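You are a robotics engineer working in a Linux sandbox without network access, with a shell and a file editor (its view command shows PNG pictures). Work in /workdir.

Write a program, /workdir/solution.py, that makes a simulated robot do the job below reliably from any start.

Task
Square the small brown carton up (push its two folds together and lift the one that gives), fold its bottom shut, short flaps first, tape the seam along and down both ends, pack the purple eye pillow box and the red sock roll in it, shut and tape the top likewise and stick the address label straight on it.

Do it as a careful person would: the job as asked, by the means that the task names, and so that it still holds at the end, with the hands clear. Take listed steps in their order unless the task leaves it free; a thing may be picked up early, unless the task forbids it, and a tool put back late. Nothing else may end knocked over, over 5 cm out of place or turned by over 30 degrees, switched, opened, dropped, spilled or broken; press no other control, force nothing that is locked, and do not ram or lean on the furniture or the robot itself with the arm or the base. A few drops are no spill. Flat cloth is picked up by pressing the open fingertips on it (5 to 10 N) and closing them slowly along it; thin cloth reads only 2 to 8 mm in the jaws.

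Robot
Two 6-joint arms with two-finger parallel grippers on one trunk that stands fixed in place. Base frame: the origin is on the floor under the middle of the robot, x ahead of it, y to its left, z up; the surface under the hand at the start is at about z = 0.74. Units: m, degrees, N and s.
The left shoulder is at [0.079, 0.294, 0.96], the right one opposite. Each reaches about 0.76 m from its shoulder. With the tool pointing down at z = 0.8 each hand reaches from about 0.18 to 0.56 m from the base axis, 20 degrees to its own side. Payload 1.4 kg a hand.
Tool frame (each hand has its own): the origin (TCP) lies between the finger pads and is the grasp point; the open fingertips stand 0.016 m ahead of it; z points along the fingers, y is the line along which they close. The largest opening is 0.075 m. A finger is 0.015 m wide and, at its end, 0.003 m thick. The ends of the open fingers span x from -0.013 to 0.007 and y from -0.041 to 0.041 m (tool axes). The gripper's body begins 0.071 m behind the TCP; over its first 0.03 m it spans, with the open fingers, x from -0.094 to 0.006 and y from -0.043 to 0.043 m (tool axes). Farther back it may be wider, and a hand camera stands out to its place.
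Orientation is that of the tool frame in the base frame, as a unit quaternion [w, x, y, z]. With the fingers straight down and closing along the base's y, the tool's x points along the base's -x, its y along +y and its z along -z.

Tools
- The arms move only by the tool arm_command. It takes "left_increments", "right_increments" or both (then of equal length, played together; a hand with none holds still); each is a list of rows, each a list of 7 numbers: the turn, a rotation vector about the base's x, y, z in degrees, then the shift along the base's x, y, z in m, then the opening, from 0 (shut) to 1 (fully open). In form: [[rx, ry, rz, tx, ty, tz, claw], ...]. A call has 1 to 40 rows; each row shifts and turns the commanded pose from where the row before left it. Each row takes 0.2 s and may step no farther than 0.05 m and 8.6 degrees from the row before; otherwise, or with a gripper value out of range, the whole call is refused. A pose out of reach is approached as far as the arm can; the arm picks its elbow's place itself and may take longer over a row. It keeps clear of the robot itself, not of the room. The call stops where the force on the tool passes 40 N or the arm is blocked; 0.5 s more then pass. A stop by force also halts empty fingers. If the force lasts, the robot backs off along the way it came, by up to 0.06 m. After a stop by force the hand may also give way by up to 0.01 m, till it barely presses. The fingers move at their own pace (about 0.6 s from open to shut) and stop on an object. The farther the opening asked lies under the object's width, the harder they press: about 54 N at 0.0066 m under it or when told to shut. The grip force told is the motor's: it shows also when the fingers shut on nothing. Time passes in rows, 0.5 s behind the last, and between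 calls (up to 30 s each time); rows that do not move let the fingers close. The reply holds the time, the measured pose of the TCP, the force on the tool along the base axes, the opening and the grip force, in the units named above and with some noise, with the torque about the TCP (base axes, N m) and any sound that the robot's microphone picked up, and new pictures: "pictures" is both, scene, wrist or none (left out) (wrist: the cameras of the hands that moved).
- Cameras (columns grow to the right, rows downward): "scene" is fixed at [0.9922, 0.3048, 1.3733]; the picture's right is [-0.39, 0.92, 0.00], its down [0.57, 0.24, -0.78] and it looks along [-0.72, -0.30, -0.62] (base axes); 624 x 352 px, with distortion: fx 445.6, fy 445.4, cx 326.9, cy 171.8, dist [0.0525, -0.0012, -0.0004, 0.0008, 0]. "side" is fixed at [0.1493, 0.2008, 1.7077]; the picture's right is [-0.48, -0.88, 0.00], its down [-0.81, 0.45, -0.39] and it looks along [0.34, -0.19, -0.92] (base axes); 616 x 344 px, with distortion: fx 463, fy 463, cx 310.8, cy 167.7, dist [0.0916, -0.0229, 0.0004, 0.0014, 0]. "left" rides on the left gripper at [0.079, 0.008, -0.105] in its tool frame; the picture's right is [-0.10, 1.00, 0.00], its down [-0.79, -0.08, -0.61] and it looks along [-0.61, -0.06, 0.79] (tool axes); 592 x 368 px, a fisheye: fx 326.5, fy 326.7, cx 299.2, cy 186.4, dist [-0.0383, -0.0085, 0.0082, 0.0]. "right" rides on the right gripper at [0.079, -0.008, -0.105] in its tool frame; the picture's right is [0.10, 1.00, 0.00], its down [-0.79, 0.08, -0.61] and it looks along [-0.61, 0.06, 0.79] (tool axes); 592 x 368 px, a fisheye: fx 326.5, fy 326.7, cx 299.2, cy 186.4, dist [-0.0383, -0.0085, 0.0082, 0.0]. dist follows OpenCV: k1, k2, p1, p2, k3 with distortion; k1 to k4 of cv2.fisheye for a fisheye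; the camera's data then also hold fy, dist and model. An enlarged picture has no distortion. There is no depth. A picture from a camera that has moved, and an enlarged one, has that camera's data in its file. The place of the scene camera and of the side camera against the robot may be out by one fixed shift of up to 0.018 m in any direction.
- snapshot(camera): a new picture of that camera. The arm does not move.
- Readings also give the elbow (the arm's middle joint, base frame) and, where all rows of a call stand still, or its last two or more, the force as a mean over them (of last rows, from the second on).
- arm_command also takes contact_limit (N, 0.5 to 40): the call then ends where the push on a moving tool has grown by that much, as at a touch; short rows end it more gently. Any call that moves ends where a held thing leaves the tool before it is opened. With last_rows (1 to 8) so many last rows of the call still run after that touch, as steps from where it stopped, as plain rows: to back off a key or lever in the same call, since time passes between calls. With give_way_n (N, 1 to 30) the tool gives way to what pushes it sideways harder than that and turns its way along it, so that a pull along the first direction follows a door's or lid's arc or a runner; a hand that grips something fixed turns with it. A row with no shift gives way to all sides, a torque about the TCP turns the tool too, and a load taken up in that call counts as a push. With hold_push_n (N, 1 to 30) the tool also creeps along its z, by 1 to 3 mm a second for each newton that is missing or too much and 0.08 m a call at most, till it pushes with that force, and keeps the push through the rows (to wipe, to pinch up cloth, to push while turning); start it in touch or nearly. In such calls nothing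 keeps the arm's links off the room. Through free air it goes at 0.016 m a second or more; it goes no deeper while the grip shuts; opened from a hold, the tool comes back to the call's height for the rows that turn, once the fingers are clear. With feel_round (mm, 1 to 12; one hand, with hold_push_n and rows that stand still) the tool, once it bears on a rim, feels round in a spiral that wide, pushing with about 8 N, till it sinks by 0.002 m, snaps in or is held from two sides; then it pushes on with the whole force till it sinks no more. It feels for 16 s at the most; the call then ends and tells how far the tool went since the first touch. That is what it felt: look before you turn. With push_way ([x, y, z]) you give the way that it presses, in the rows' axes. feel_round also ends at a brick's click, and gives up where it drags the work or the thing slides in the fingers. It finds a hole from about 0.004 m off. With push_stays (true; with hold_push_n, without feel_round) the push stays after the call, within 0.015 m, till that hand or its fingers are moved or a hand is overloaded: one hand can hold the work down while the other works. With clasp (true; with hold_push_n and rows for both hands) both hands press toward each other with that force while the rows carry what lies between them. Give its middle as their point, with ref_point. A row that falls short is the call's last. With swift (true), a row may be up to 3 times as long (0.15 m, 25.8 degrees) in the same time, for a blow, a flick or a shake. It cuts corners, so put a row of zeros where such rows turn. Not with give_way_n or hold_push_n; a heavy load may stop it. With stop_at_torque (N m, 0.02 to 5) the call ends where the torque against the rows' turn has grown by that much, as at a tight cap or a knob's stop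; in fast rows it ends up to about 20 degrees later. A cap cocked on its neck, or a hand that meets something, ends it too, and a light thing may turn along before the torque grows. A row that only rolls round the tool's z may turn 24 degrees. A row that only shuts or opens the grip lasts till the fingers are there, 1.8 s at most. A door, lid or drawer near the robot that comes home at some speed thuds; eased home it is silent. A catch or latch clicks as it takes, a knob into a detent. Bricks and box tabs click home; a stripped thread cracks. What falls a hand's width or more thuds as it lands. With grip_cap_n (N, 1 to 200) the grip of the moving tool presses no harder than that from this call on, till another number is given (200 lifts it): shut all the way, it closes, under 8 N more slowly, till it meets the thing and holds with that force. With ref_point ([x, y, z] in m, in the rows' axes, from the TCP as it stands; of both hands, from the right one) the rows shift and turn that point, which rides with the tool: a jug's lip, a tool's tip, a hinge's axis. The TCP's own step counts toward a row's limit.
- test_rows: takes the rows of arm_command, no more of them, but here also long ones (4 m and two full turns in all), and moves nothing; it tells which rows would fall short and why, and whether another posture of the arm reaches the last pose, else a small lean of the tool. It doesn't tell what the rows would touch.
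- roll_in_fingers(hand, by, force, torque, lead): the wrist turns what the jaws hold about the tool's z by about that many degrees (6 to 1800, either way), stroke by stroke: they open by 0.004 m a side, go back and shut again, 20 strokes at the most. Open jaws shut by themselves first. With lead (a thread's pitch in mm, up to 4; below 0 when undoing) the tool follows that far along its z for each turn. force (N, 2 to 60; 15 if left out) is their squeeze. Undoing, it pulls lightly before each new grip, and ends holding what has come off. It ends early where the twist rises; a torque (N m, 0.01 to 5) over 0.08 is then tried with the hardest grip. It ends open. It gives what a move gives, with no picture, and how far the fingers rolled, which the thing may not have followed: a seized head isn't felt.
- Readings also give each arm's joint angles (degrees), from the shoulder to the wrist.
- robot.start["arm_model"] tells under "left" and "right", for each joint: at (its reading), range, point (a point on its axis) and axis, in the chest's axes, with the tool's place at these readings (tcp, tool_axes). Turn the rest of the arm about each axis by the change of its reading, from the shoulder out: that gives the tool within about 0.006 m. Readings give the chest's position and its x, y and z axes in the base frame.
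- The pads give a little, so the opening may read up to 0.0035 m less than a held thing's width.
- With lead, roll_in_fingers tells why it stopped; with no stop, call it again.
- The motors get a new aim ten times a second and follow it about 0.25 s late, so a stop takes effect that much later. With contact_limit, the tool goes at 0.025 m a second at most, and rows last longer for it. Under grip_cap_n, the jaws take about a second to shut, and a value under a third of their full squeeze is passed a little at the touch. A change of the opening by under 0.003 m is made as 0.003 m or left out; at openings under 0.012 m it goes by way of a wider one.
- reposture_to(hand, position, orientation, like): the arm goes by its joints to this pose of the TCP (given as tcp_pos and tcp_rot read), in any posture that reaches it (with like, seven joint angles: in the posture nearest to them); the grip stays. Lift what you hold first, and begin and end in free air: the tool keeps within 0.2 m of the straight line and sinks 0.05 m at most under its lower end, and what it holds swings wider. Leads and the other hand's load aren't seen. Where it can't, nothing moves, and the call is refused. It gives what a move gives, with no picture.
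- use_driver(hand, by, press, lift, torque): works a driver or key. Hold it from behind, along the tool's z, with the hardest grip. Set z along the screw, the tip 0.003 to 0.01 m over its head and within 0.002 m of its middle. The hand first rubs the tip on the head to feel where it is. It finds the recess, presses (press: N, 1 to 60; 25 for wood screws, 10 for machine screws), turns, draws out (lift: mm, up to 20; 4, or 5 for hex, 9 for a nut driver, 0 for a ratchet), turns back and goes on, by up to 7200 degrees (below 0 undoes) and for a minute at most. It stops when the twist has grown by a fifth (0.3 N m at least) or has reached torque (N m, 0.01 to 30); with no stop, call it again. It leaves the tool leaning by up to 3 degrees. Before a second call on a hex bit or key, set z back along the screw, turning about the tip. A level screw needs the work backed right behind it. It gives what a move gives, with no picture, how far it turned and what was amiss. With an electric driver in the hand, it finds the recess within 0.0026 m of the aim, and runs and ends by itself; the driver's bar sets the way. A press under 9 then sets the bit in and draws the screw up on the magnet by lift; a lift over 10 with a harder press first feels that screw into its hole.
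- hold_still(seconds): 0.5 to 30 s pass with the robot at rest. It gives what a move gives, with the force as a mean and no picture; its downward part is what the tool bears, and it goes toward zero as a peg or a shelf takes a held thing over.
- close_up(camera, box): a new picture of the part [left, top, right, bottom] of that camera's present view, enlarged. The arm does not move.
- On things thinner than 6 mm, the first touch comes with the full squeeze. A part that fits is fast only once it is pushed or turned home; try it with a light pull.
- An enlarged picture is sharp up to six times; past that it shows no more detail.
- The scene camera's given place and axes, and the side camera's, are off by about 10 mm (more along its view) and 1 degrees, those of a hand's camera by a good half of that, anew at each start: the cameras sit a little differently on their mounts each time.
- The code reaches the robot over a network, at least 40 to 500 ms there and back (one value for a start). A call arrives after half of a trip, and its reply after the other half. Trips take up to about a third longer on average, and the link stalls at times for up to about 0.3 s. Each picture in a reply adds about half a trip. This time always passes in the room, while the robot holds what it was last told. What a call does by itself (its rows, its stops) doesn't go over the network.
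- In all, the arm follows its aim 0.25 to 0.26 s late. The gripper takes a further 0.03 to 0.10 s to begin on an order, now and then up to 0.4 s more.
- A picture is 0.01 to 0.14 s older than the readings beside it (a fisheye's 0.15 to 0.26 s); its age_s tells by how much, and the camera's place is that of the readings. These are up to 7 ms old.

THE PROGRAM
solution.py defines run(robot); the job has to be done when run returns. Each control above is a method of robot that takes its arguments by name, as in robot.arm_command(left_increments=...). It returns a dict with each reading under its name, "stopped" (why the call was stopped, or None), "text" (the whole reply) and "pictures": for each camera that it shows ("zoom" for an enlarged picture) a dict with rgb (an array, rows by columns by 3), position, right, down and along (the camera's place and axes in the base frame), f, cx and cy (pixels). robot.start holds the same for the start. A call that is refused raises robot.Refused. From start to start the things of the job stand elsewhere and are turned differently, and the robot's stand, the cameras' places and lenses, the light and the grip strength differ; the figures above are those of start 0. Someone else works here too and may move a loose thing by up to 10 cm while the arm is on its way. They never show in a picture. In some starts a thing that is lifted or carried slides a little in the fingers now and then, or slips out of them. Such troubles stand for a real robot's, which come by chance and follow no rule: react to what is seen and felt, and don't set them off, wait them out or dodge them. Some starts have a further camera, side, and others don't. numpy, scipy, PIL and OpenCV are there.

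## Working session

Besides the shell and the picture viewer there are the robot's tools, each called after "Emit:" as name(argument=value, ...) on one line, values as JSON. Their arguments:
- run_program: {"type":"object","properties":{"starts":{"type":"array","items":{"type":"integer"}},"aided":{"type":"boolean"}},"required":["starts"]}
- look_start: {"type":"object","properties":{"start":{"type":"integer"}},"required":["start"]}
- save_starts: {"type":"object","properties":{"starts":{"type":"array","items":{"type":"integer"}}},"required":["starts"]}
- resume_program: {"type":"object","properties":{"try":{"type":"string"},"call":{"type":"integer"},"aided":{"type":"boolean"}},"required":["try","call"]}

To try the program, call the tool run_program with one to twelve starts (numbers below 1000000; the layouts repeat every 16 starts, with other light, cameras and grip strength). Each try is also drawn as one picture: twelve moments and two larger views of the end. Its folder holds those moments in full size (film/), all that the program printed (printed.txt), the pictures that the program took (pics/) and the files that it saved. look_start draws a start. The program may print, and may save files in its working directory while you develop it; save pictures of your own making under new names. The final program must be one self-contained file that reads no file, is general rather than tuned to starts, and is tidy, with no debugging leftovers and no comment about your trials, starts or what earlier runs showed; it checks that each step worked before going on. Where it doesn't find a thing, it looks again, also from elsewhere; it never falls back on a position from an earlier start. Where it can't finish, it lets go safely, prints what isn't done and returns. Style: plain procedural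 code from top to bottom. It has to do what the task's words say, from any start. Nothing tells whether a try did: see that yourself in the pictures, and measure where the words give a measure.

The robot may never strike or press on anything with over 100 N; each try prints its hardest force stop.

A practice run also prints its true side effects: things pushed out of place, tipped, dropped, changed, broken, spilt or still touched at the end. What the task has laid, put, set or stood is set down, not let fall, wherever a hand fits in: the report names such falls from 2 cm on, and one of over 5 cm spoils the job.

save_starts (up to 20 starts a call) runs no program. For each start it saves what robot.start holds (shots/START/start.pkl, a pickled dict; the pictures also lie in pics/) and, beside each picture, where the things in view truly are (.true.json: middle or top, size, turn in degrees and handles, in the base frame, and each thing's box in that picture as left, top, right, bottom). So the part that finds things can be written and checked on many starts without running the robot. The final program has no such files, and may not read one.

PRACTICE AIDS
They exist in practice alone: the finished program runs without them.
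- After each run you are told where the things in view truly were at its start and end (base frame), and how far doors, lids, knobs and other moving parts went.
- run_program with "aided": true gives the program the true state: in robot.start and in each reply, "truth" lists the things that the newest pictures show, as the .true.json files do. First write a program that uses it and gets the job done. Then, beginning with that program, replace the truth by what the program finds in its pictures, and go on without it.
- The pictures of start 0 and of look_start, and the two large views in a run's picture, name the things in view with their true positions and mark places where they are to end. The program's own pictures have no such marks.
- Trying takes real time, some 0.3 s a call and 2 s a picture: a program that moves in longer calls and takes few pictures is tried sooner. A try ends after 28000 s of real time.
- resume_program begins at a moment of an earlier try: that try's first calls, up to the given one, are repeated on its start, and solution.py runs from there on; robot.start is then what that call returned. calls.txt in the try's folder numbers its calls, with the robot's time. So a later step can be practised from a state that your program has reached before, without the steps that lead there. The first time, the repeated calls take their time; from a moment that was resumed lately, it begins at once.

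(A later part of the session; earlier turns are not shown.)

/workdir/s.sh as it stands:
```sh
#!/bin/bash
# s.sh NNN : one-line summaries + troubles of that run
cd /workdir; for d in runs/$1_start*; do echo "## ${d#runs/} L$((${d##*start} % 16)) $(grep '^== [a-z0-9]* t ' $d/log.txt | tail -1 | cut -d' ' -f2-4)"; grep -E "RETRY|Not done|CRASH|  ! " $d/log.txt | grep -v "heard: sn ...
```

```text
truly, at the start (base frame, m): small brown carton middle [0.404, 0.049, 0.742], turned -76.0 degrees; purple eye pillow box middle [0.333, 0.251, 0.758], turned 46.0 degrees; small brown carton inside top [0.361, 0.038, 0.818], turned -76.0 degrees; red sock roll middle [0.473, -0.276, 0.76], turned -69.0 degrees; address label middle [0.453, 0.282, 0.815], turned -86.0 degrees; label feeder middle [0.479, 0.283, 0.777], turned -86.0 degrees; small brown carton back bottom flap middle [0.353, -0.118, 0.751], turned to 0.0 degrees (shut 90.0, open 0.0); small brown carton left wall middle [0.396, 0.083, 0.748], turned to 2.0 degrees (shut 90.0, open 0.0); small brown carton front bottom flap middle [0.318, 0.028, 0.742], turned to 0.0 degrees (shut 90.0, open 0.0); small brown carton left bottom flap middle [0.313, 0.063, 0.748], turned to 0.0 degrees (shut 90.0, open 0.0); small brown carton right bottom flap middle [0.365, -0.151, 0.744], turned to -0.0 degrees (shut 90.0, open 0.0); small brown carton left top flap middle [0.478, 0.103, 0.748], turned to 0.0 degrees (shut 90.0, open 0.0); small brown carton back wall middle [0.44, -0.097, 0.751], turned to 178.0 degrees (shut 90.0, open 0.0); small brown carton front top flap middle [0.49, 0.07, 0.742], turned to 0.0 degrees (shut 90.0, open 0.0); small brown carton right wall middle [0.448, -0.131, 0.744], turned to 2.0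 degrees (shut 90.0, open 0.0); small brown carton back top flap middle [0.526, -0.076, 0.751], turned to 0.0 degrees (shut 90.0, open 0.0)
truly, at the end (base frame, m): small brown carton middle [0.478, -0.082, 0.792], turned -46.0 degrees; address label middle [0.403, -0.164, 0.846], turned -135.0 degrees; small brown carton back wall middle [0.372, -0.193, 0.792], turned to 92.4 degrees (shut 90.0, open 0.0); small brown carton back top flap middle [0.399, -0.166, 0.843], turned to 90.2 degrees (shut 90.0, open 0.0); label feeder middle [0.478, 0.283, 0.777], turned -86.0 degrees; small brown carton right top flap middle [0.475, -0.192, 0.839], turned to 89.9 degrees (shut 90.0, open 0.0); small brown carton right wall middle [0.502, -0.218, 0.792], turned to 87.6 degrees (shut 90.0, open 0.0); red tape gun middle [0.527, -0.414, 0.769], turned 4.0 degrees; small brown carton back bottom flap middle [0.399, -0.166, 0.742], turned to 90.0 degrees (shut 90.0, open 0.0); small brown carton left top flap middle [0.375, -0.083, 0.839], turned to 89.9 degrees (shut 90.0, open 0.0); small brown carton front top flap middle [0.451, -0.108, 0.843], turned to 90.2 degrees (shut 90.0, open 0.0); small brown carton left wall middle [0.347, -0.057, 0.792], turned to 87.6 degrees (shut 90.0, open 0.0)
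truly, parts that move: small brown carton back bottom flap turns from 90 (shut) to 0 (open) degrees: 0 at the start, -1.7 to 90.4 on the way, 90 at the end; small brown carton left wall turns from 90 (shut) to 0 (open) degrees: 2 at the start, 2 to 135 on the way, 87.6 at the end; small brown carton front bottom flap turns from 90 (shut) to 0 (open) degrees: 0 at the start, -0.8 to 90.4 on the way, 90 at the end; small brown carton left bottom flap turns from 90 (shut) to 0 (open) degrees: 0 at the start, 0 to 157.6 on the way, 89.7 at the end; small brown carton right bottom flap turns from 90 (shut) to 0 (open) degrees: -0 at the start, -0 to 152.3 on the way, 89.7 at the end; small brown carton left top flap turns from 90 (shut) to 0 (open) degrees: 0 at the start, 0 to 151.6 on the way, 89.9 at the end; small brown carton back wall turns from 90 (shut) to 0 (open) degrees: 178 at the start, 45 to 178 on the way, 92.4 at the end; small brown carton front top flap turns from 90 (shut) to 0 (open) degrees: 0 at the start, -0.7 to 90.3 on the way, 90.2 at the end

start 139: the program ran to its end; ended at 1343 s after 800 calls; force stops 0; side effects: none; picture: runs/122_start139/film.png
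truly, at the start (base frame, m): purple eye pillow box middle [0.387, 0.293, 0.758], turned 25.0 degrees; small brown carton inside top [0.425, 0.034, 0.818], turned -94.0 degrees; red sock roll middle [0.403, -0.262, 0.76], turned -85.0 degrees; address label middle [0.517, 0.366, 0.815], turned -100.0 degrees; small brown carton back bottom flap middle [0.369, -0.112, 0.751], turned to 0.0 degrees (shut 90.0, open 0.0); small brown carton left bottom flap middle [0.387, 0.072, 0.748], turned to 0.0 degrees (shut 90.0, open 0.0); small brown carton right bottom flap middle [0.37, -0.147, 0.744], turned to -0.0 degrees (shut 90.0, open 0.0); small brown carton front bottom flap middle [0.38, 0.038, 0.742], turned to 0.0 degrees (shut 90.0, open 0.0); small brown carton back wall middle [0.458, -0.118, 0.751], turned to 178.0 degrees (shut 90.0, open 0.0); small brown carton left wall middle [0.472, 0.066, 0.748], turned to 2.0 degrees (shut 90.0, open 0.0); small brown carton back top flap middle [0.546, -0.125, 0.751], turned to 0.0 degrees (shut 90.0, open 0.0); small brown carton left top flap middle [0.556, 0.06, 0.748], turned to 0.0 degrees (shut 90.0, open 0.0); label feeder middle [0.543, 0.361, 0.777], turned -100.0 degrees; small brown carton right top flap middle [0.54, -0.16, 0.744], turned to -0.0 degrees (shut 90.0, open 0.0); small brown carton front top flap middle [0.558, 0.024, 0.742], turned to 0.0 degrees (shut 90.0, open 0.0)
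truly, at the end (base frame, m): small brown carton middle [0.474, -0.089, 0.792], turned -43.0 degrees; address label middle [0.402, -0.177, 0.845], turned -132.0 degrees; small brown carton back wall middle [0.374, -0.206, 0.792], turned to 92.6 degrees (shut 90.0, open 0.0); small brown carton back top flap middle [0.4, -0.178, 0.843], turned to 90.2 degrees (shut 90.0, open 0.0); small brown carton right top flap middle [0.477, -0.199, 0.839], turned to 89.9 degrees (shut 90.0, open 0.0); small brown carton left top flap middle [0.371, -0.096, 0.839], turned to 89.9 degrees (shut 90.0, open 0.0); small brown carton right wall middle [0.506, -0.223, 0.792], turned to 87.4 degrees (shut 90.0, open 0.0); label feeder middle [0.543, 0.361, 0.777], turned -100.0 degrees; small brown carton front top flap middle [0.448, -0.117, 0.843], turned to 90.2 degrees (shut 90.0, open 0.0); small brown carton left wall middle [0.342, -0.072, 0.792], turned to 87.4 degrees (shut 90.0, open 0.0); red tape gun middle [0.616, -0.404, 0.769], turned -9.0 degrees
truly, parts that move: small brown carton back bottom flap turns from 90 (shut) to 0 (open) degrees: 0 at the start, -2.6 to 90.3 on the way, 90 at the end; small brown carton left bottom flap turns from 90 (shut) to 0 (open) degrees: 0 at the start, 0 to 155.9 on the way, 89.7 at the end; small brown carton right bottom flap turns from 90 (shut) to 0 (open) degrees: -0 at the start, -0 to 152.7 on the way, 89.7 at the end; small brown carton front bottom flap turns from 90 (shut) to 0 (open) degrees: 0 at the start, 0 to 90.3 on the way, 90 at the end; small brown carton back wall turns from 90 (shut) to 0 (open) degrees: 178 at the start, 45 to 178 on the way, 92.6 at the end; small brown carton left wall turns from 90 (shut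) to 0 (open) degrees: 2 at the start, 2 to 135 on the way, 87.4 at the end; small brown carton back top flap turns from 90 (shut) to 0 (open) degrees: 0 at the start, -1.1 to 90.3 on the way, 90.2 at the end; small brown carton left top flap turns from 90 (shut) to 0 (open) degrees: 0 at the start, 0 to 150.4 on the way, 89.9 at the end

start 140: the program ran to its end; ended at 1429 s after 868 calls; force stops 0; side effects: none; picture: runs/122_start140/film.png
truly, at the start (base frame, m): small brown carton middle [0.474, 0.125, 0.742], turned -69.0 degrees; purple eye pillow box middle [0.522, 0.315, 0.758], turned 91.0 degrees; small brown carton inside top [0.432, 0.109, 0.818], turned -69.0 degrees; red sock roll middle [0.377, -0.159, 0.76], turned 64.0 degrees; address label middle [0.598, 0.485, 0.815], turned -102.0 degrees; small brown carton back bottom flap middle [0.444, -0.047, 0.751], turned to 0.0 degrees (shut 90.0, open 0.0); small brown carton left bottom flap middle [0.382, 0.128, 0.748], turned to 0.0 degrees (shut 90.0, open 0.0); small brown carton left wall middle [0.462, 0.158, 0.748], turned to 2.0 degrees (shut 90.0, open 0.0); small brown carton front bottom flap middle [0.391, 0.094, 0.742], turned to 0.0 degrees (shut 90.0, open 0.0); small brown carton left top flap middle [0.541, 0.188, 0.748], turned to 0.0 degrees (shut 90.0, open 0.0); small brown carton back wall middle [0.527, -0.015, 0.751], turned to 178.0 degrees (shut 90.0, open 0.0); small brown carton front top flap middle [0.557, 0.156, 0.742], turned to 0.0 degrees (shut 90.0, open 0.0); label feeder middle [0.623, 0.48, 0.777], turned -102.0 degrees; small brown carton back top flap middle [0.61, 0.016, 0.751], turned to 0.0 degrees (shut 90.0, open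 0.0); red tape gun middle [0.503, -0.293, 0.769], turned 1.0 degrees
truly, at the end (base frame, m): small brown carton middle [0.479, 0.064, 0.792], turned -49.0 degrees; small brown carton inside top [0.421, 0.013, 0.748], turned -49.0 degrees; address label middle [0.39, -0.013, 0.845], turned -139.0 degrees; red tape gun middle [0.502, -0.294, 0.769], turned 0.0 degrees; small brown carton left wall middle [0.349, 0.095, 0.792], turned to 87.6 degrees (shut 90.0, open 0.0); small brown carton left top flap middle [0.376, 0.068, 0.839], turned to 89.9 degrees (shut 90.0, open 0.0); small brown carton back wall middle [0.367, -0.042, 0.792], turned to 92.4 degrees (shut 90.0, open 0.0); small brown carton back top flap middle [0.396, -0.017, 0.843], turned to 90.2 degrees (shut 90.0, open 0.0); small brown carton right top flap middle [0.47, -0.046, 0.839], turned to 89.9 degrees (shut 90.0, open 0.0); small brown carton front top flap middle [0.45, 0.039, 0.843], turned to 90.2 degrees (shut 90.0, open 0.0); label feeder middle [0.623, 0.48, 0.777], turned -102.0 degrees; small brown carton right wall middle [0.496, -0.073, 0.792], turned to 87.6 degrees (shut 90.0, open 0.0)
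truly, parts that move: small brown carton back bottom flap turns from 90 (shut) to 0 (open) degrees: 0 at the start, -0.7 to 90.3 on the way, 90 at the end; small brown carton left bottom flap turns from 90 (shut) to 0 (open) degrees: 0 at the start, 0 to 151.7 on the way, 89.7 at the end; small brown carton left wall turns from 90 (shut) to 0 (open) degrees: 2 at the start, 2 to 135 on the way, 87.6 at the end; small brown carton front bottom flap turns from 90 (shut) to 0 (open) degrees: 0 at the start, 0 to 90.3 on the way, 90 at the end; small brown carton left top flap turns from 90 (shut) to 0 (open) degrees: 0 at the start, 0 to 150.2 on the way, 89.9 at the end; small brown carton back wall turns from 90 (shut) to 0 (open) degrees: 178 at the start, 45 to 178 on the way, 92.4 at the end; small brown carton front top flap turns from 90 (shut) to 0 (open) degrees: 0 at the start, -0.7 to 90.3 on the way, 90.2 at the end; small brown carton back top flap turns from 90 (shut) to 0 (open) degrees: 0 at the start, -1.1 to 90.3 on the way, 90.2 at the end

start 141: the program ran to its end; ended at 1351 s after 760 calls; force stops 0; side effects: none; picture: runs/122_start141/film.png
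truly, at the start (base frame, m): small brown carton middle [0.394, 0.036, 0.742], turned -70.0 degrees; purple eye pillow box middle [0.306, 0.255, 0.758], turned 169.0 degrees; small brown carton inside top [0.352, 0.02, 0.818], turned -70.0 degrees; red sock roll middle [0.455, -0.31, 0.76], turned -52.0 degrees; address label middle [0.481, 0.314, 0.815], turned -119.0 degrees; small brown carton back bottom flap middle [0.363, -0.136, 0.751], turned to 0.0 degrees (shut 90.0, open 0.0); small brown carton front bottom flap middle [0.311, 0.005, 0.742], turned to 0.0 degrees (shut 90.0, open 0.0); small brown carton back wall middle [0.446, -0.105, 0.751], turned to 178.0 degrees (shut 90.0, open 0.0); small brown carton left bottom flap middle [0.302, 0.039, 0.748], turned to 0.0 degrees (shut 90.0, open 0.0); label feeder middle [0.504, 0.301, 0.777], turned -119.0 degrees; small brown carton left wall middle [0.382, 0.069, 0.748], turned to 2.0 degrees (shut 90.0, open 0.0); small brown carton left top flap middle [0.462, 0.098, 0.748], turned to 0.0 degrees (shut 90.0, open 0.0); small brown carton back top flap middle [0.529, -0.074, 0.751], turned to 0.0 degrees (shut 90.0, open 0.0); small brown carton front top flap middle [0.477, 0.067, 0.742], turned to 0.0 degrees (shut 90.0, open 0.0)
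truly, at the end (base frame, m): small brown carton middle [0.471, -0.083, 0.792], turned -46.0 degrees; address label middle [0.395, -0.167, 0.845], turned -136.0 degrees; small brown carton back wall middle [0.365, -0.194, 0.792], turned to 92.5 degrees (shut 90.0, open 0.0); small brown carton back top flap middle [0.392, -0.167, 0.843], turned to 90.2 degrees (shut 90.0, open 0.0); small brown carton right top flap middle [0.468, -0.193, 0.839], turned to 89.9 degrees (shut 90.0, open 0.0); label feeder middle [0.504, 0.301, 0.777], turned -119.0 degrees; small brown carton right wall middle [0.495, -0.219, 0.792], turned to 87.5 degrees (shut 90.0, open 0.0); small brown carton back bottom flap middle [0.392, -0.167, 0.742], turned to 90.0 degrees (shut 90.0, open 0.0); small brown carton left top flap middle [0.368, -0.084, 0.839], turned to 90.4 degrees (shut 90.0, open 0.0); small brown carton front top flap middle [0.444, -0.109, 0.843], turned to 90.2 degrees (shut 90.0, open 0.0); red tape gun middle [0.548, -0.458, 0.769], turned 6.0 degrees; small brown carton left wall middle [0.34, -0.058, 0.792], turned to 87.5 degrees (shut 90.0, open 0.0)
truly, parts that move: small brown carton back bottom flap turns from 90 (shut) to 0 (open) degrees: 0 at the start, -0.1 to 90.4 on the way, 90 at the end; small brown carton front bottom flap turns from 90 (shut) to 0 (open) degrees: 0 at the start, 0 to 90.4 on the way, 90 at the end; small brown carton back wall turns from 90 (shut) to 0 (open) degrees: 178 at the start, 45 to 178 on the way, 92.5 at the end; small brown carton left bottom flap turns from 90 (shut) to 0 (open) degrees: 0 at the start, 0 to 156.4 on the way, 89.7 at the end; small brown carton left wall turns from 90 (shut) to 0 (open) degrees: 2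 at the start, 2 to 135 on the way, 87.5 at the end; small brown carton left top flap turns from 90 (shut) to 0 (open) degrees: 0 at the start, 0 to 155.1 on the way, 90.4 at the end; small brown carton back top flap turns from 90 (shut) to 0 (open) degrees: 0 at the start, -3.1 to 90.3 on the way, 90.2 at the end; small brown carton front top flap turns from 90 (shut) to 0 (open) degrees: 0 at the start, -3.2 to 90.3 on the way, 90.2 at the end

start 142: the program ran to its end; ended at 1277 s after 781 calls; force stops 0; side effects: none; picture: runs/122_start142/film.png
truly, at the start (base frame, m): small brown carton middle [0.402, 0.162, 0.742], turned -96.0 degrees; purple eye pillow box middle [0.423, 0.459, 0.758], turned 153.0 degrees; small brown carton inside top [0.357, 0.167, 0.818], turned -96.0 degrees; red sock roll middle [0.412, -0.161, 0.76], turned 87.0 degrees; address label middle [0.56, 0.48, 0.815], turned -79.0 degrees; small brown carton back bottom flap middle [0.297, 0.022, 0.751], turned to 0.0 degrees (shut 90.0, open 0.0); small brown carton right bottom flap middle [0.298, -0.013, 0.744], turned to -0.0 degrees (shut 90.0, open 0.0); small brown carton back wall middle [0.386, 0.013, 0.751], turned to 178.0 degrees (shut 90.0, open 0.0); small brown carton right wall middle [0.382, -0.022, 0.744], turned to 2.0 degrees (shut 90.0, open 0.0); small brown carton left bottom flap middle [0.321, 0.206, 0.748], turned to 0.0 degrees (shut 90.0, open 0.0); small brown carton front bottom flap middle [0.313, 0.172, 0.742], turned to 0.0 degrees (shut 90.0, open 0.0); small brown carton left wall middle [0.405, 0.197, 0.748], turned to 2.0 degrees (shut 90.0, open 0.0); small brown carton back top flap middle [0.474, 0.004, 0.751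], turned to 0.0 degrees (shut 90.0, open 0.0); small brown carton right top flap middle [0.467, -0.031, 0.744], turned to -0.0 degrees (shut 90.0, open 0.0); small brown carton left top flap middle [0.49, 0.188, 0.748], turned to 0.0 degrees (shut 90.0, open 0.0); small brown carton front top flap middle [0.49, 0.153, 0.742], turned to 0.0 degrees (shut 90.0, open 0.0)
truly, at the end (base frame, m): small brown carton middle [0.475, -0.088, 0.792], turned -50.0 degrees; address label middle [0.388, -0.163, 0.845], turned -139.0 degrees; small brown carton back wall middle [0.361, -0.192, 0.792], turned to 92.6 degrees (shut 90.0, open 0.0); small brown carton back top flap middle [0.391, -0.167, 0.843], turned to 90.2 degrees (shut 90.0, open 0.0); small brown carton right top flap middle [0.464, -0.198, 0.839], turned to 89.9 degrees (shut 90.0, open 0.0); small brown carton right wall middle [0.49, -0.226, 0.792], turned to 87.4 degrees (shut 90.0, open 0.0); small brown carton left top flap middle [0.372, -0.083, 0.839], turned to 89.9 degrees (shut 90.0, open 0.0); small brown carton front top flap middle [0.446, -0.113, 0.843], turned to 90.2 degrees (shut 90.0, open 0.0); red tape gun middle [0.534, -0.31, 0.769], turned 16.0 degrees; label feeder middle [0.586, 0.485, 0.777], turned -79.0 degrees; small brown carton left wall middle [0.346, -0.054, 0.792], turned to 87.4 degrees (shut 90.0, open 0.0)
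truly, parts that move: small brown carton back bottom flap turns from 90 (shut) to 0 (open) degrees: 0 at the start, -2.2 to 90.3 on the way, 90 at the end; small brown carton right bottom flap turns from 90 (shut) to 0 (open) degrees: -0 at the start, -0 to 153.5 on the way, 89.7 at the end; small brown carton back wall turns from 90 (shut) to 0 (open) degrees: 178 at the start, 45 to 178 on the way, 92.6 at the end; small brown carton right wall turns from 90 (shut) to 0 (open) degrees: 2 at the start, 2 to 135 on the way, 87.4 at the end; small brown carton left bottom flap turns from 90 (shut) to 0 (open) degrees: 0 at the start, 0 to 158.9 on the way, 89.9 at the end; small brown carton front bottom flap turns from 90 (shut) to 0 (open) degrees: 0 at the start, 0 to 90.4 on the way, 90 at the end; small brown carton left wall turns from 90 (shut) to 0 (open) degrees: 2 at the start, 2 to 135 on the way, 87.4 at the end; small brown carton back top flap turns from 90 (shut) to 0 (open) degrees: 0 at the start, -1.3 to 90.3 on the way, 90.2 at the end

start 143: the program ran to its end; ended at 1451 s after 785 calls; force stops 0; side effects: none; picture: runs/122_start143/film.png
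truly, at the start (base frame, m): small brown carton middle [0.319, 0.038, 0.742], turned -80.0 degrees; purple eye pillow box middle [0.306, 0.277, 0.758], turned 47.0 degrees; small brown carton inside top [0.275, 0.03, 0.818], turned -80.0 degrees; red sock roll middle [0.427, -0.248, 0.76], turned -85.0 degrees; address label middle [0.463, 0.344, 0.815], turned -108.0 degrees; small brown carton back bottom flap middle [0.258, -0.126, 0.751], turned to 0.0 degrees (shut 90.0, open 0.0); small brown carton back wall middle [0.345, -0.11, 0.751], turned to 178.0 degrees (shut 90.0, open 0.0); small brown carton front bottom flap middle [0.231, 0.022, 0.742], turned to 0.0 degrees (shut 90.0, open 0.0); small brown carton left bottom flap middle [0.229, 0.057, 0.748], turned to 0.0 degrees (shut 90.0, open 0.0); small brown carton left wall middle [0.312, 0.072, 0.748], turned to 2.0 degrees (shut 90.0, open 0.0); small brown carton back top flap middle [0.433, -0.094, 0.751], turned to 0.0 degrees (shut 90.0, open 0.0); small brown carton front top flap middle [0.406, 0.054, 0.742], turned to 0.0 degrees (shut 90.0, open 0.0); small brown carton left top flap middle [0.396, 0.088, 0.748], turned to 0.0 degrees (shut 90.0, open 0.0); label feeder middle [0.488, 0.336, 0.777], turned -108.0 degrees; carton leaflet middle [0.662, -0.049, 0.873], turned -90.0 degrees
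truly, at the end (base frame, m): small brown carton middle [0.477, -0.077, 0.792], turned -46.0 degrees; address label middle [0.401, -0.157, 0.845], turned -136.0 degrees; small brown carton back wall middle [0.371, -0.188, 0.792], turned to 92.6 degrees (shut 90.0, open 0.0); small brown carton back top flap middle [0.398, -0.162, 0.843], turned to 90.2 degrees (shut 90.0, open 0.0); red tape gun middle [0.454, -0.424, 0.769], turned 12.0 degrees; label feeder middle [0.488, 0.336, 0.777], turned -108.0 degrees; small brown carton right top flap middle [0.474, -0.187, 0.839], turned to 89.9 degrees (shut 90.0, open 0.0); small brown carton right wall middle [0.501, -0.213, 0.792], turned to 87.4 degrees (shut 90.0, open 0.0); small brown carton back bottom flap middle [0.398, -0.161, 0.742], turned to 90.0 degrees (shut 90.0, open 0.0); small brown carton left top flap middle [0.374, -0.078, 0.839], turned to 89.9 degrees (shut 90.0, open 0.0); small brown carton front top flap middle [0.449, -0.103, 0.843], turned to 90.2 degrees (shut 90.0, open 0.0); small brown carton left wall middle [0.346, -0.052, 0.792], turned to 87.4 degrees (shut 90.0, open 0.0)
truly, parts that move: small brown carton back bottom flap turns from 90 (shut) to 0 (open) degrees: 0 at the start, -1.5 to 90.3 on the way, 90 at the end; small brown carton back wall turns from 90 (shut) to 0 (open) degrees: 178 at the start, 45 to 178 on the way, 92.6 at the end; small brown carton front bottom flap turns from 90 (shut) to 0 (open) degrees: 0 at the start, 0 to 90.3 on the way, 90 at the end; small brown carton left bottom flap turns from 90 (shut) to 0 (open) degrees: 0 at the start, 0 to 151.2 on the way, 89.7 at the end; small brown carton left wall turns from 90 (shut) to 0 (open) degrees: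 2 at the start, 2 to 135 on the way, 87.4 at the end; small brown carton back top flap turns from 90 (shut) to 0 (open) degrees: 0 at the start, -0.9 to 90.3 on the way, 90.2 at the end; small brown carton front top flap turns from 90 (shut) to 0 (open) degrees: 0 at the start, -1.4 to 90.3 on the way, 90.2 at the end; small brown carton left top flap turns from 90 (shut) to 0 (open) degrees: 0 at the start, 0 to 151.7 on the way, 89.9 at the end
```

```bash
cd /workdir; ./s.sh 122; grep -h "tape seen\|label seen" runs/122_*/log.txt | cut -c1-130
```

```text
## 122_start132 L4 back t 1222
## 122_start133 L5 back t 1314
## 122_start134 L6 back t 1369
## 122_start135 L7 back t 1514
## 122_start136 L8 back t 1318
## 122_start137 L9 back t 1347
## 122_start138 L10 back t 1224
## 122_start139 L11 back t 1337
  ! 178 311.5 stopped in row 4 (right hand): the held thing left the tool; the commanded pose is now the measured one
## 122_start140 L12 back t 1423
RETRY t 1077 call 650 the gun has slipped in the fingers ['tape_end', 'tape_seam', 'check_grip']
## 122_start141 L13 back t 1344
## 122_start142 L14 back t 1270
## 122_start143 L15 back t 1444
  tape seen ['1.00/1.00', '1.00/0.99', '1.00/1.00', '1.00/1.00', '1.00/1.00', '1.00/1.00'] 0.15200455 0.4195019
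  tape seen ['1.00/1.00', '1.00/1.00', '1.00/1.00', '1.00/1.00', '1.00/1.00', '0.96/1.00'] 0.1733896 0.4978947
label seen [-5.  -1.  -0.8] True 0.93/1.00
  tape seen ['1.00/1.00', '1.00/1.00', '1.00/1.00', '1.00/1.00', '1.00/1.00', '1.00/1.00'] 0.088167414 0.48374417
  tape seen ['1.00/1.00', '1.00/1.00', '1.00/1.00', '1.00/1.00', '1.00/1.00', '-0.05/1.00'] 0.23490432 0.41021413
label seen [-4.  -4.  -0.8] True 0.92/1.00
  tape seen ['1.00/1.00', '1.00/0.99', '1.00/1.00', '1.00/1.00', '1.00/1.00', '1.00/1.00'] 0.13682334 0.58737046
  tape seen ['1.00/1.00', '1.00/1.00', '1.00/1.00', '1.00/1.00', '1.00/1.00', '0.99/1.00'] 0.18020509 0.5521669
label seen [-3. -4.  0.] True 0.95/1.00
  tape seen ['1.00/1.00', '1.00/0.85', '1.00/1.00', '1.00/1.00', '1.00/1.00', '1.00/1.00'] 0.12630023 0.45995545
  tape seen ['1.00/1.00', '1.00/1.00', '1.00/1.00', '1.00/1.00', '1.00/1.00', '0.96/1.00'] 0.10034948 0.3959185
label seen [-7.  -4.   0.8] True 0.94/1.00
  tape seen ['1.00/1.00', '0.94/0.90', '1.00/1.00', '1.00/1.00', '1.00/1.00', '0.99/1.00'] 0.14965856 0.42840827
  tape seen ['1.00/1.00', '1.00/1.00', '1.00/1.00', '1.00/1.00', '1.00/1.00', '0.95/1.00'] 0.16882274 0.5349547
label seen [2. 2. 0.] True 0.94/1.00
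  tape seen ['1.00/1.00', '0.92/0.87', '1.00/1.00', '1.00/1.00', '1.00/1.00', '1.00/1.00'] 0.09591256 0.45882854
  tape seen ['1.00/1.00', '1.00/1.00', '1.00/1.00', '1.00/1.00', '1.00/1.00', '0.94/1.00'] 0.11943007 0.5198724
label seen [ 3.  -5.  -1.5] True 0.94/1.00
  tape seen ['1.00/1.00', '1.00/1.00', '1.00/1.00', '1.00/1.00', '1.00/1.00', '1.00/1.00'] 0.12391486 0.4307155
  tape seen ['1.00/1.00', '1.00/1.00', '1.00/1.00', '1.00/1.00', '1.00/1.00', '0.91/1.00'] 0.1694233 0.49598444
label seen [4.  2.  1.5] True 0.94/1.00
  tape seen ['1.00/1.00', '1.00/0.93', '1.00/1.00', '1.00/1.00', '1.00/1.00', '-0.03/1.00'] 0.15285578 0.5156732
  tape seen ['1.00/1.00', '1.00/1.00', '1.00/1.00', '1.00/1.00', '1.00/1.00', '0.96/1.00'] 0.18431455 0.53625315
label seen [ 4.  -2.   0.8] True 0.95/1.00
  tape seen ['0.98/1.00', '1.00/0.99', '1.00/1.00', '1.00/1.00', '1.00/1.00', '1.00/1.00'] 0.14745028 0.45378765
  tape seen ['1.00/1.00', '1.00/1.00', '1.00/1.00', '1.00/1.00', '1.00/1.00', '1.00/1.00'] 0.11360203 0.34987095
label seen [-5. -6.  0.] True 0.95/1.00
  tape seen ['1.00/1.00', '1.00/0.99', '1.00/1.00', '1.00/1.00', '1.00/1.00', '1.00/1.00'] 0.15933055 0.44584793
  tape seen ['1.00/1.00', '1.00/1.00', '1.00/1.00', '1.00/1.00', '1.00/1.00', '0.89/1.00'] 0.17157538 0.49324352
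label seen [ 4.  -2.  -0.8] True 0.96/1.00
  tape seen ['1.00/1.00', '1.00/0.99', '1.00/1.00', '1.00/1.00', '1.00/1.00', '0.31/1.00'] 0.12902066 0.5062477
  tape seen ['1.00/1.00', '1.00/1.00', '1.00/1.00', '1.00/1.00', '1.00/1.00', '0.95/1.00'] 0.14704223 0.53404635
label seen [-2.  -3.   0.8] True 0.92/1.00
  tape seen ['1.00/1.00', '0.95/0.81', '1.00/1.00', '1.00/1.00', '1.00/1.00', '0.99/1.00'] 0.2685081 0.45648965
  tape seen ['1.00/1.00', '1.00/1.00', '1.00/1.00', '1.00/1.00', '1.00/1.00', '1.00/1.00'] 0.18530942 0.48378688
label seen [2.  4.  0.8] True 0.95/1.00
```

```bash
cd /workdir; cat f.sh; cat s.sh; ls runs | tail -15; wc -l dev/[a-i]_*.py
```

```text
#!/bin/bash
# f.sh : final build (no dev lines)
cd /workdir/dev; cat [a-i]_*.py | grep -v '  # dev$' > ../solution.py; python3 -m py_compile ../solution.py; wc -l ../solution.py
#!/bin/bash
# s.sh NNN : one-line summaries + troubles of that run
cd /workdir; for d in runs/$1_start*; do echo "## ${d#runs/} L$((${d##*start} % 16)) $(grep '^== [a-z0-9]* t ' $d/log.txt | tail -1 | cut -d' ' -f2-4)"; grep -E "RETRY|Not done|CRASH|  ! " $d/log.txt | grep -v "heard: snap$" | cut -c1-${W:-150} | head -${N:-8}; done
120_start130
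120_start131
121_start129
122_start132
122_start133
122_start134
122_start135
122_start136
122_start137
122_start138
122_start139
122_start140
122_start141
122_start142
122_start143
   102 dev/a_base.py
   346 dev/b_move.py
    44 dev/c_cam.py
   188 dev/d_fit.py
   273 dev/e_cal.py
   242 dev/e_find.py
   186 dev/f_bits.py
   384 dev/f_carton.py
   260 dev/g_flaps.py
   108 dev/h_label.py
   102 dev/h_pack.py
   160 dev/h_tape.py
   149 dev/i_job.py
  2544 total
```

```bash
cd /workdir; cat dev/i_job.py
```

```text
# ---------------------------------------------------------------- the job

def plan_bench():
    """Chooses where the carton is squared, shut and packed: on the table, before the leaflet, and where the arms do best."""
    x, T = float(np.clip(S["mat"][0] - 0.08, 0.425, 0.465)), S["carton"]["T"]
    nearer = min(x, S["mat"][0] + 0.015)
    S["places"] = dict(standing=(nearer, -0.125, 42), bottom=(nearer, -0.135, 44), rolling=(nearer, -0.03, 0),
                       packing=(nearer, 0.01, 42), top=(x, -0.135, 43.5))
    here, best = (*middle()[:2], heading(T)), (-1, None)
    loose = {name: S["things"].pop(name) for name in ("gun", "sock", "box")}
    places = itertools.product(np.clip(S["mat"][0] + vec(-0.025, -0.005), 0.36, 0.48), (-0.05, -0.09, -0.13), (20, 10, 0))
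    for place in [here] * int(here[1] < -0.02) + list(places):
        cost = 0.1 * (place is not here) - place[1]
        if 0.55 - cost > best[0]:
            note_carton(flat_pose(*place), 90)
            rating = min(wall_way(S["carton"]["T"], hand, lean)[0] for hand, lean in (("left", 0.7), ("right", 1)))
            rating = min(rating, plan_stand_up([((42, nearer, -0.125), 0)])[0], 0.55)
            best = max(best, (rating - cost, place), key=lambda b: b[0])
    S["things"].update(loose)
    note_carton(T, 2)
    print("bench", round(best[0], 2), np.round(best[1], 3), best[1] is here)  # dev
    if best[1] is None:
        raise Trouble("there is no room to work on the carton")
    S["places"]["flat"] = best[1]


def room_needed():
    """Slabs round where the carton will stand and pass, and round the hands that will square it."""
    needed = [(on_table(*place), vec(0.08, 0.115, 0.25)) for name, place in S["places"].items() if name != "flat"]
    if S["carton"]["skew"] < 25:
        needed += [(T, vec(0.127, 0.185, 0.03)) for T in places_between(footing(), on_table(*S["places"]["flat"]))]
        claws = dict(S["claw"])
        S["claw"].update(left=0.0, right=0.0)
        for hand, lean, radius in (("left", 0.7, 0.012), ("right", 1, 0.166)):
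            balls = arm_at(hand, wall_way(flat_pose(*S["places"]["flat"]), hand, lean)[1](0, radius))
            needed += [(pose(np.eye(3), ball[:3]), np.full(3, 0.75 * ball[3])) for ball in balls]
        S["claw"] = claws
    return needed


def clear_bench(least=0.25):
    """Lays the gun ready for the grip that tapes, and moves what lies where the carton will be worked on."""
    for name in ("gun", "sock", "box"):
        if name in S["things"] and spot_rating(name, S["items"][name], room_needed()) < least:
            place = free_spot(name, room_needed())
            if place is not None:
                carry(name, place)


def prepare():
    calibrate()
    survey()
    S.setdefault("home", S["items"]["gun"])
    plan_bench()


def open_carton():
    """Squares the carton up and stands it with its bottom end upward."""
    if S["carton"]["skew"] < 25:
        see_carton()
        bring(*S["places"]["flat"], near=0.02, straight=4)
    if not stands():
        if abs(S["carton"]["skew"] - 90) > 6:
            square_up()
        stand_up(*S["places"]["standing"])


def put_gun_back():
    """Lays the gun where it was found, sliding the carton out of the way where need be."""
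    def free():
        others = [slab for name in ("sock", "box", "carton") for slab in S["things"].get(name, [])]
        return min(room(balls_at("gun", S["home"]), others) / 0.02, best_grip("gun", [S["home"]])[0] + 0.3)

    for _ in range(3):
        far, turned = gap(locate("gun"), S["home"])
        if far < 0.025 and turned < 15:
            return
        print("home free", round(free(), 2))  # dev
        if stands():
            bring(*S["places"]["packing"], near=0.04, straight=15, suits=lambda: free() > 0.4)
        if free() < 0:
            raise Trouble("something lies in the gun's place")
        carry("gun", S["home"])
    raise Trouble("the gun is not back in its place")


def withdraw():
    for hand in SIGN:
        travel(hand, rest_pose(hand))


def let_go():
    """Lifts both hands out of whatever they touch, sets down what they hold, and finds what they have lost."""
    relax(SIGN)
    S["goal"] = {hand: tool(hand) for hand in SIGN}
    for hand in SIGN:
        if not S["held"][hand] and S["load"][hand] is None and S["reply"][hand + "_grip_width"] < 0.06:
            move({}, {hand: S["reply"][hand + "_grip_width"] / 0.075 + 0.1}, wait=3, grip_cap_n=200)
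        for back, up in ((0.015, 0.005), (0.015, 0.015)) + ((0, 0.025),) * 6:
            T = raised(hand, backed(S["goal"][hand], back), up)
            if (tip(hand)[2] < (1.01 if "carton" not in S else carton_corners(S["carton"]["T"])[:, 2].max() + 0.08)
                    and joints(hand, T)[1] > 2 and clearance(hand, joints(hand, T)[0], ("carton", "table", *HANDS)) > -0.01):
                move({hand: T}, step=0.01)
    if "carton" in S and stands():
        S["things"]["carton"][12:] = [(shifted(seam(), FLAP / 2 * EZ), vec(LENGTH, WIDTH, FLAP) / 2)]
    for hand in SIGN:
        name = S["held"][hand] and S["held"][hand][0]
        if name and holds(name):
            put(name, S["items"][name])
        elif name:
            unload(hand)
            if name == "gun" or S["carton"]["T"][2, 2] < 0.5 or not lies_inside(name):
                search([name])
    withdraw()


STEPS = [("finding the things", prepare), ("making room", clear_bench), ("squaring the carton up", open_carton),
         ("folding the bottom shut", shut_end), ("taping the bottom", tape_end), ("turning the carton over", turn_over),
         ("packing the box", lambda: pack("box")), ("packing the sock roll", lambda: pack("sock")),
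         ("folding the top shut", shut_end), ("taping the top", tape_end), ("sticking the label on", stick_label),
         ("putting the gun back", put_gun_back)]


def attempt(step, tries):
    """Does a step, letting go and starting it anew where it goes wrong; returns what went wrong last, or None."""
    for k in range(tries):
        try:
            if k:
                let_go()
            return step()
        except (Trouble, S["robot"].Refused, ValueError, TypeError, IndexError) as trouble:
            why = str(trouble)
            tell_trouble(trouble)  # dev
    return why


def run(robot):
    begin(robot)
    for n, (_, step) in enumerate(STEPS):
        why = attempt(step, 5)
        if why:
            print(f"Not done, as {why}: {', '.join(what for what, _ in STEPS[n:])}.")
            if attempt(let_go, 2) is None and "home" in S:
                attempt(put_gun_back, 1)
            break
    if attempt(withdraw, 3):
        print("Not done: taking the hands away.")
```

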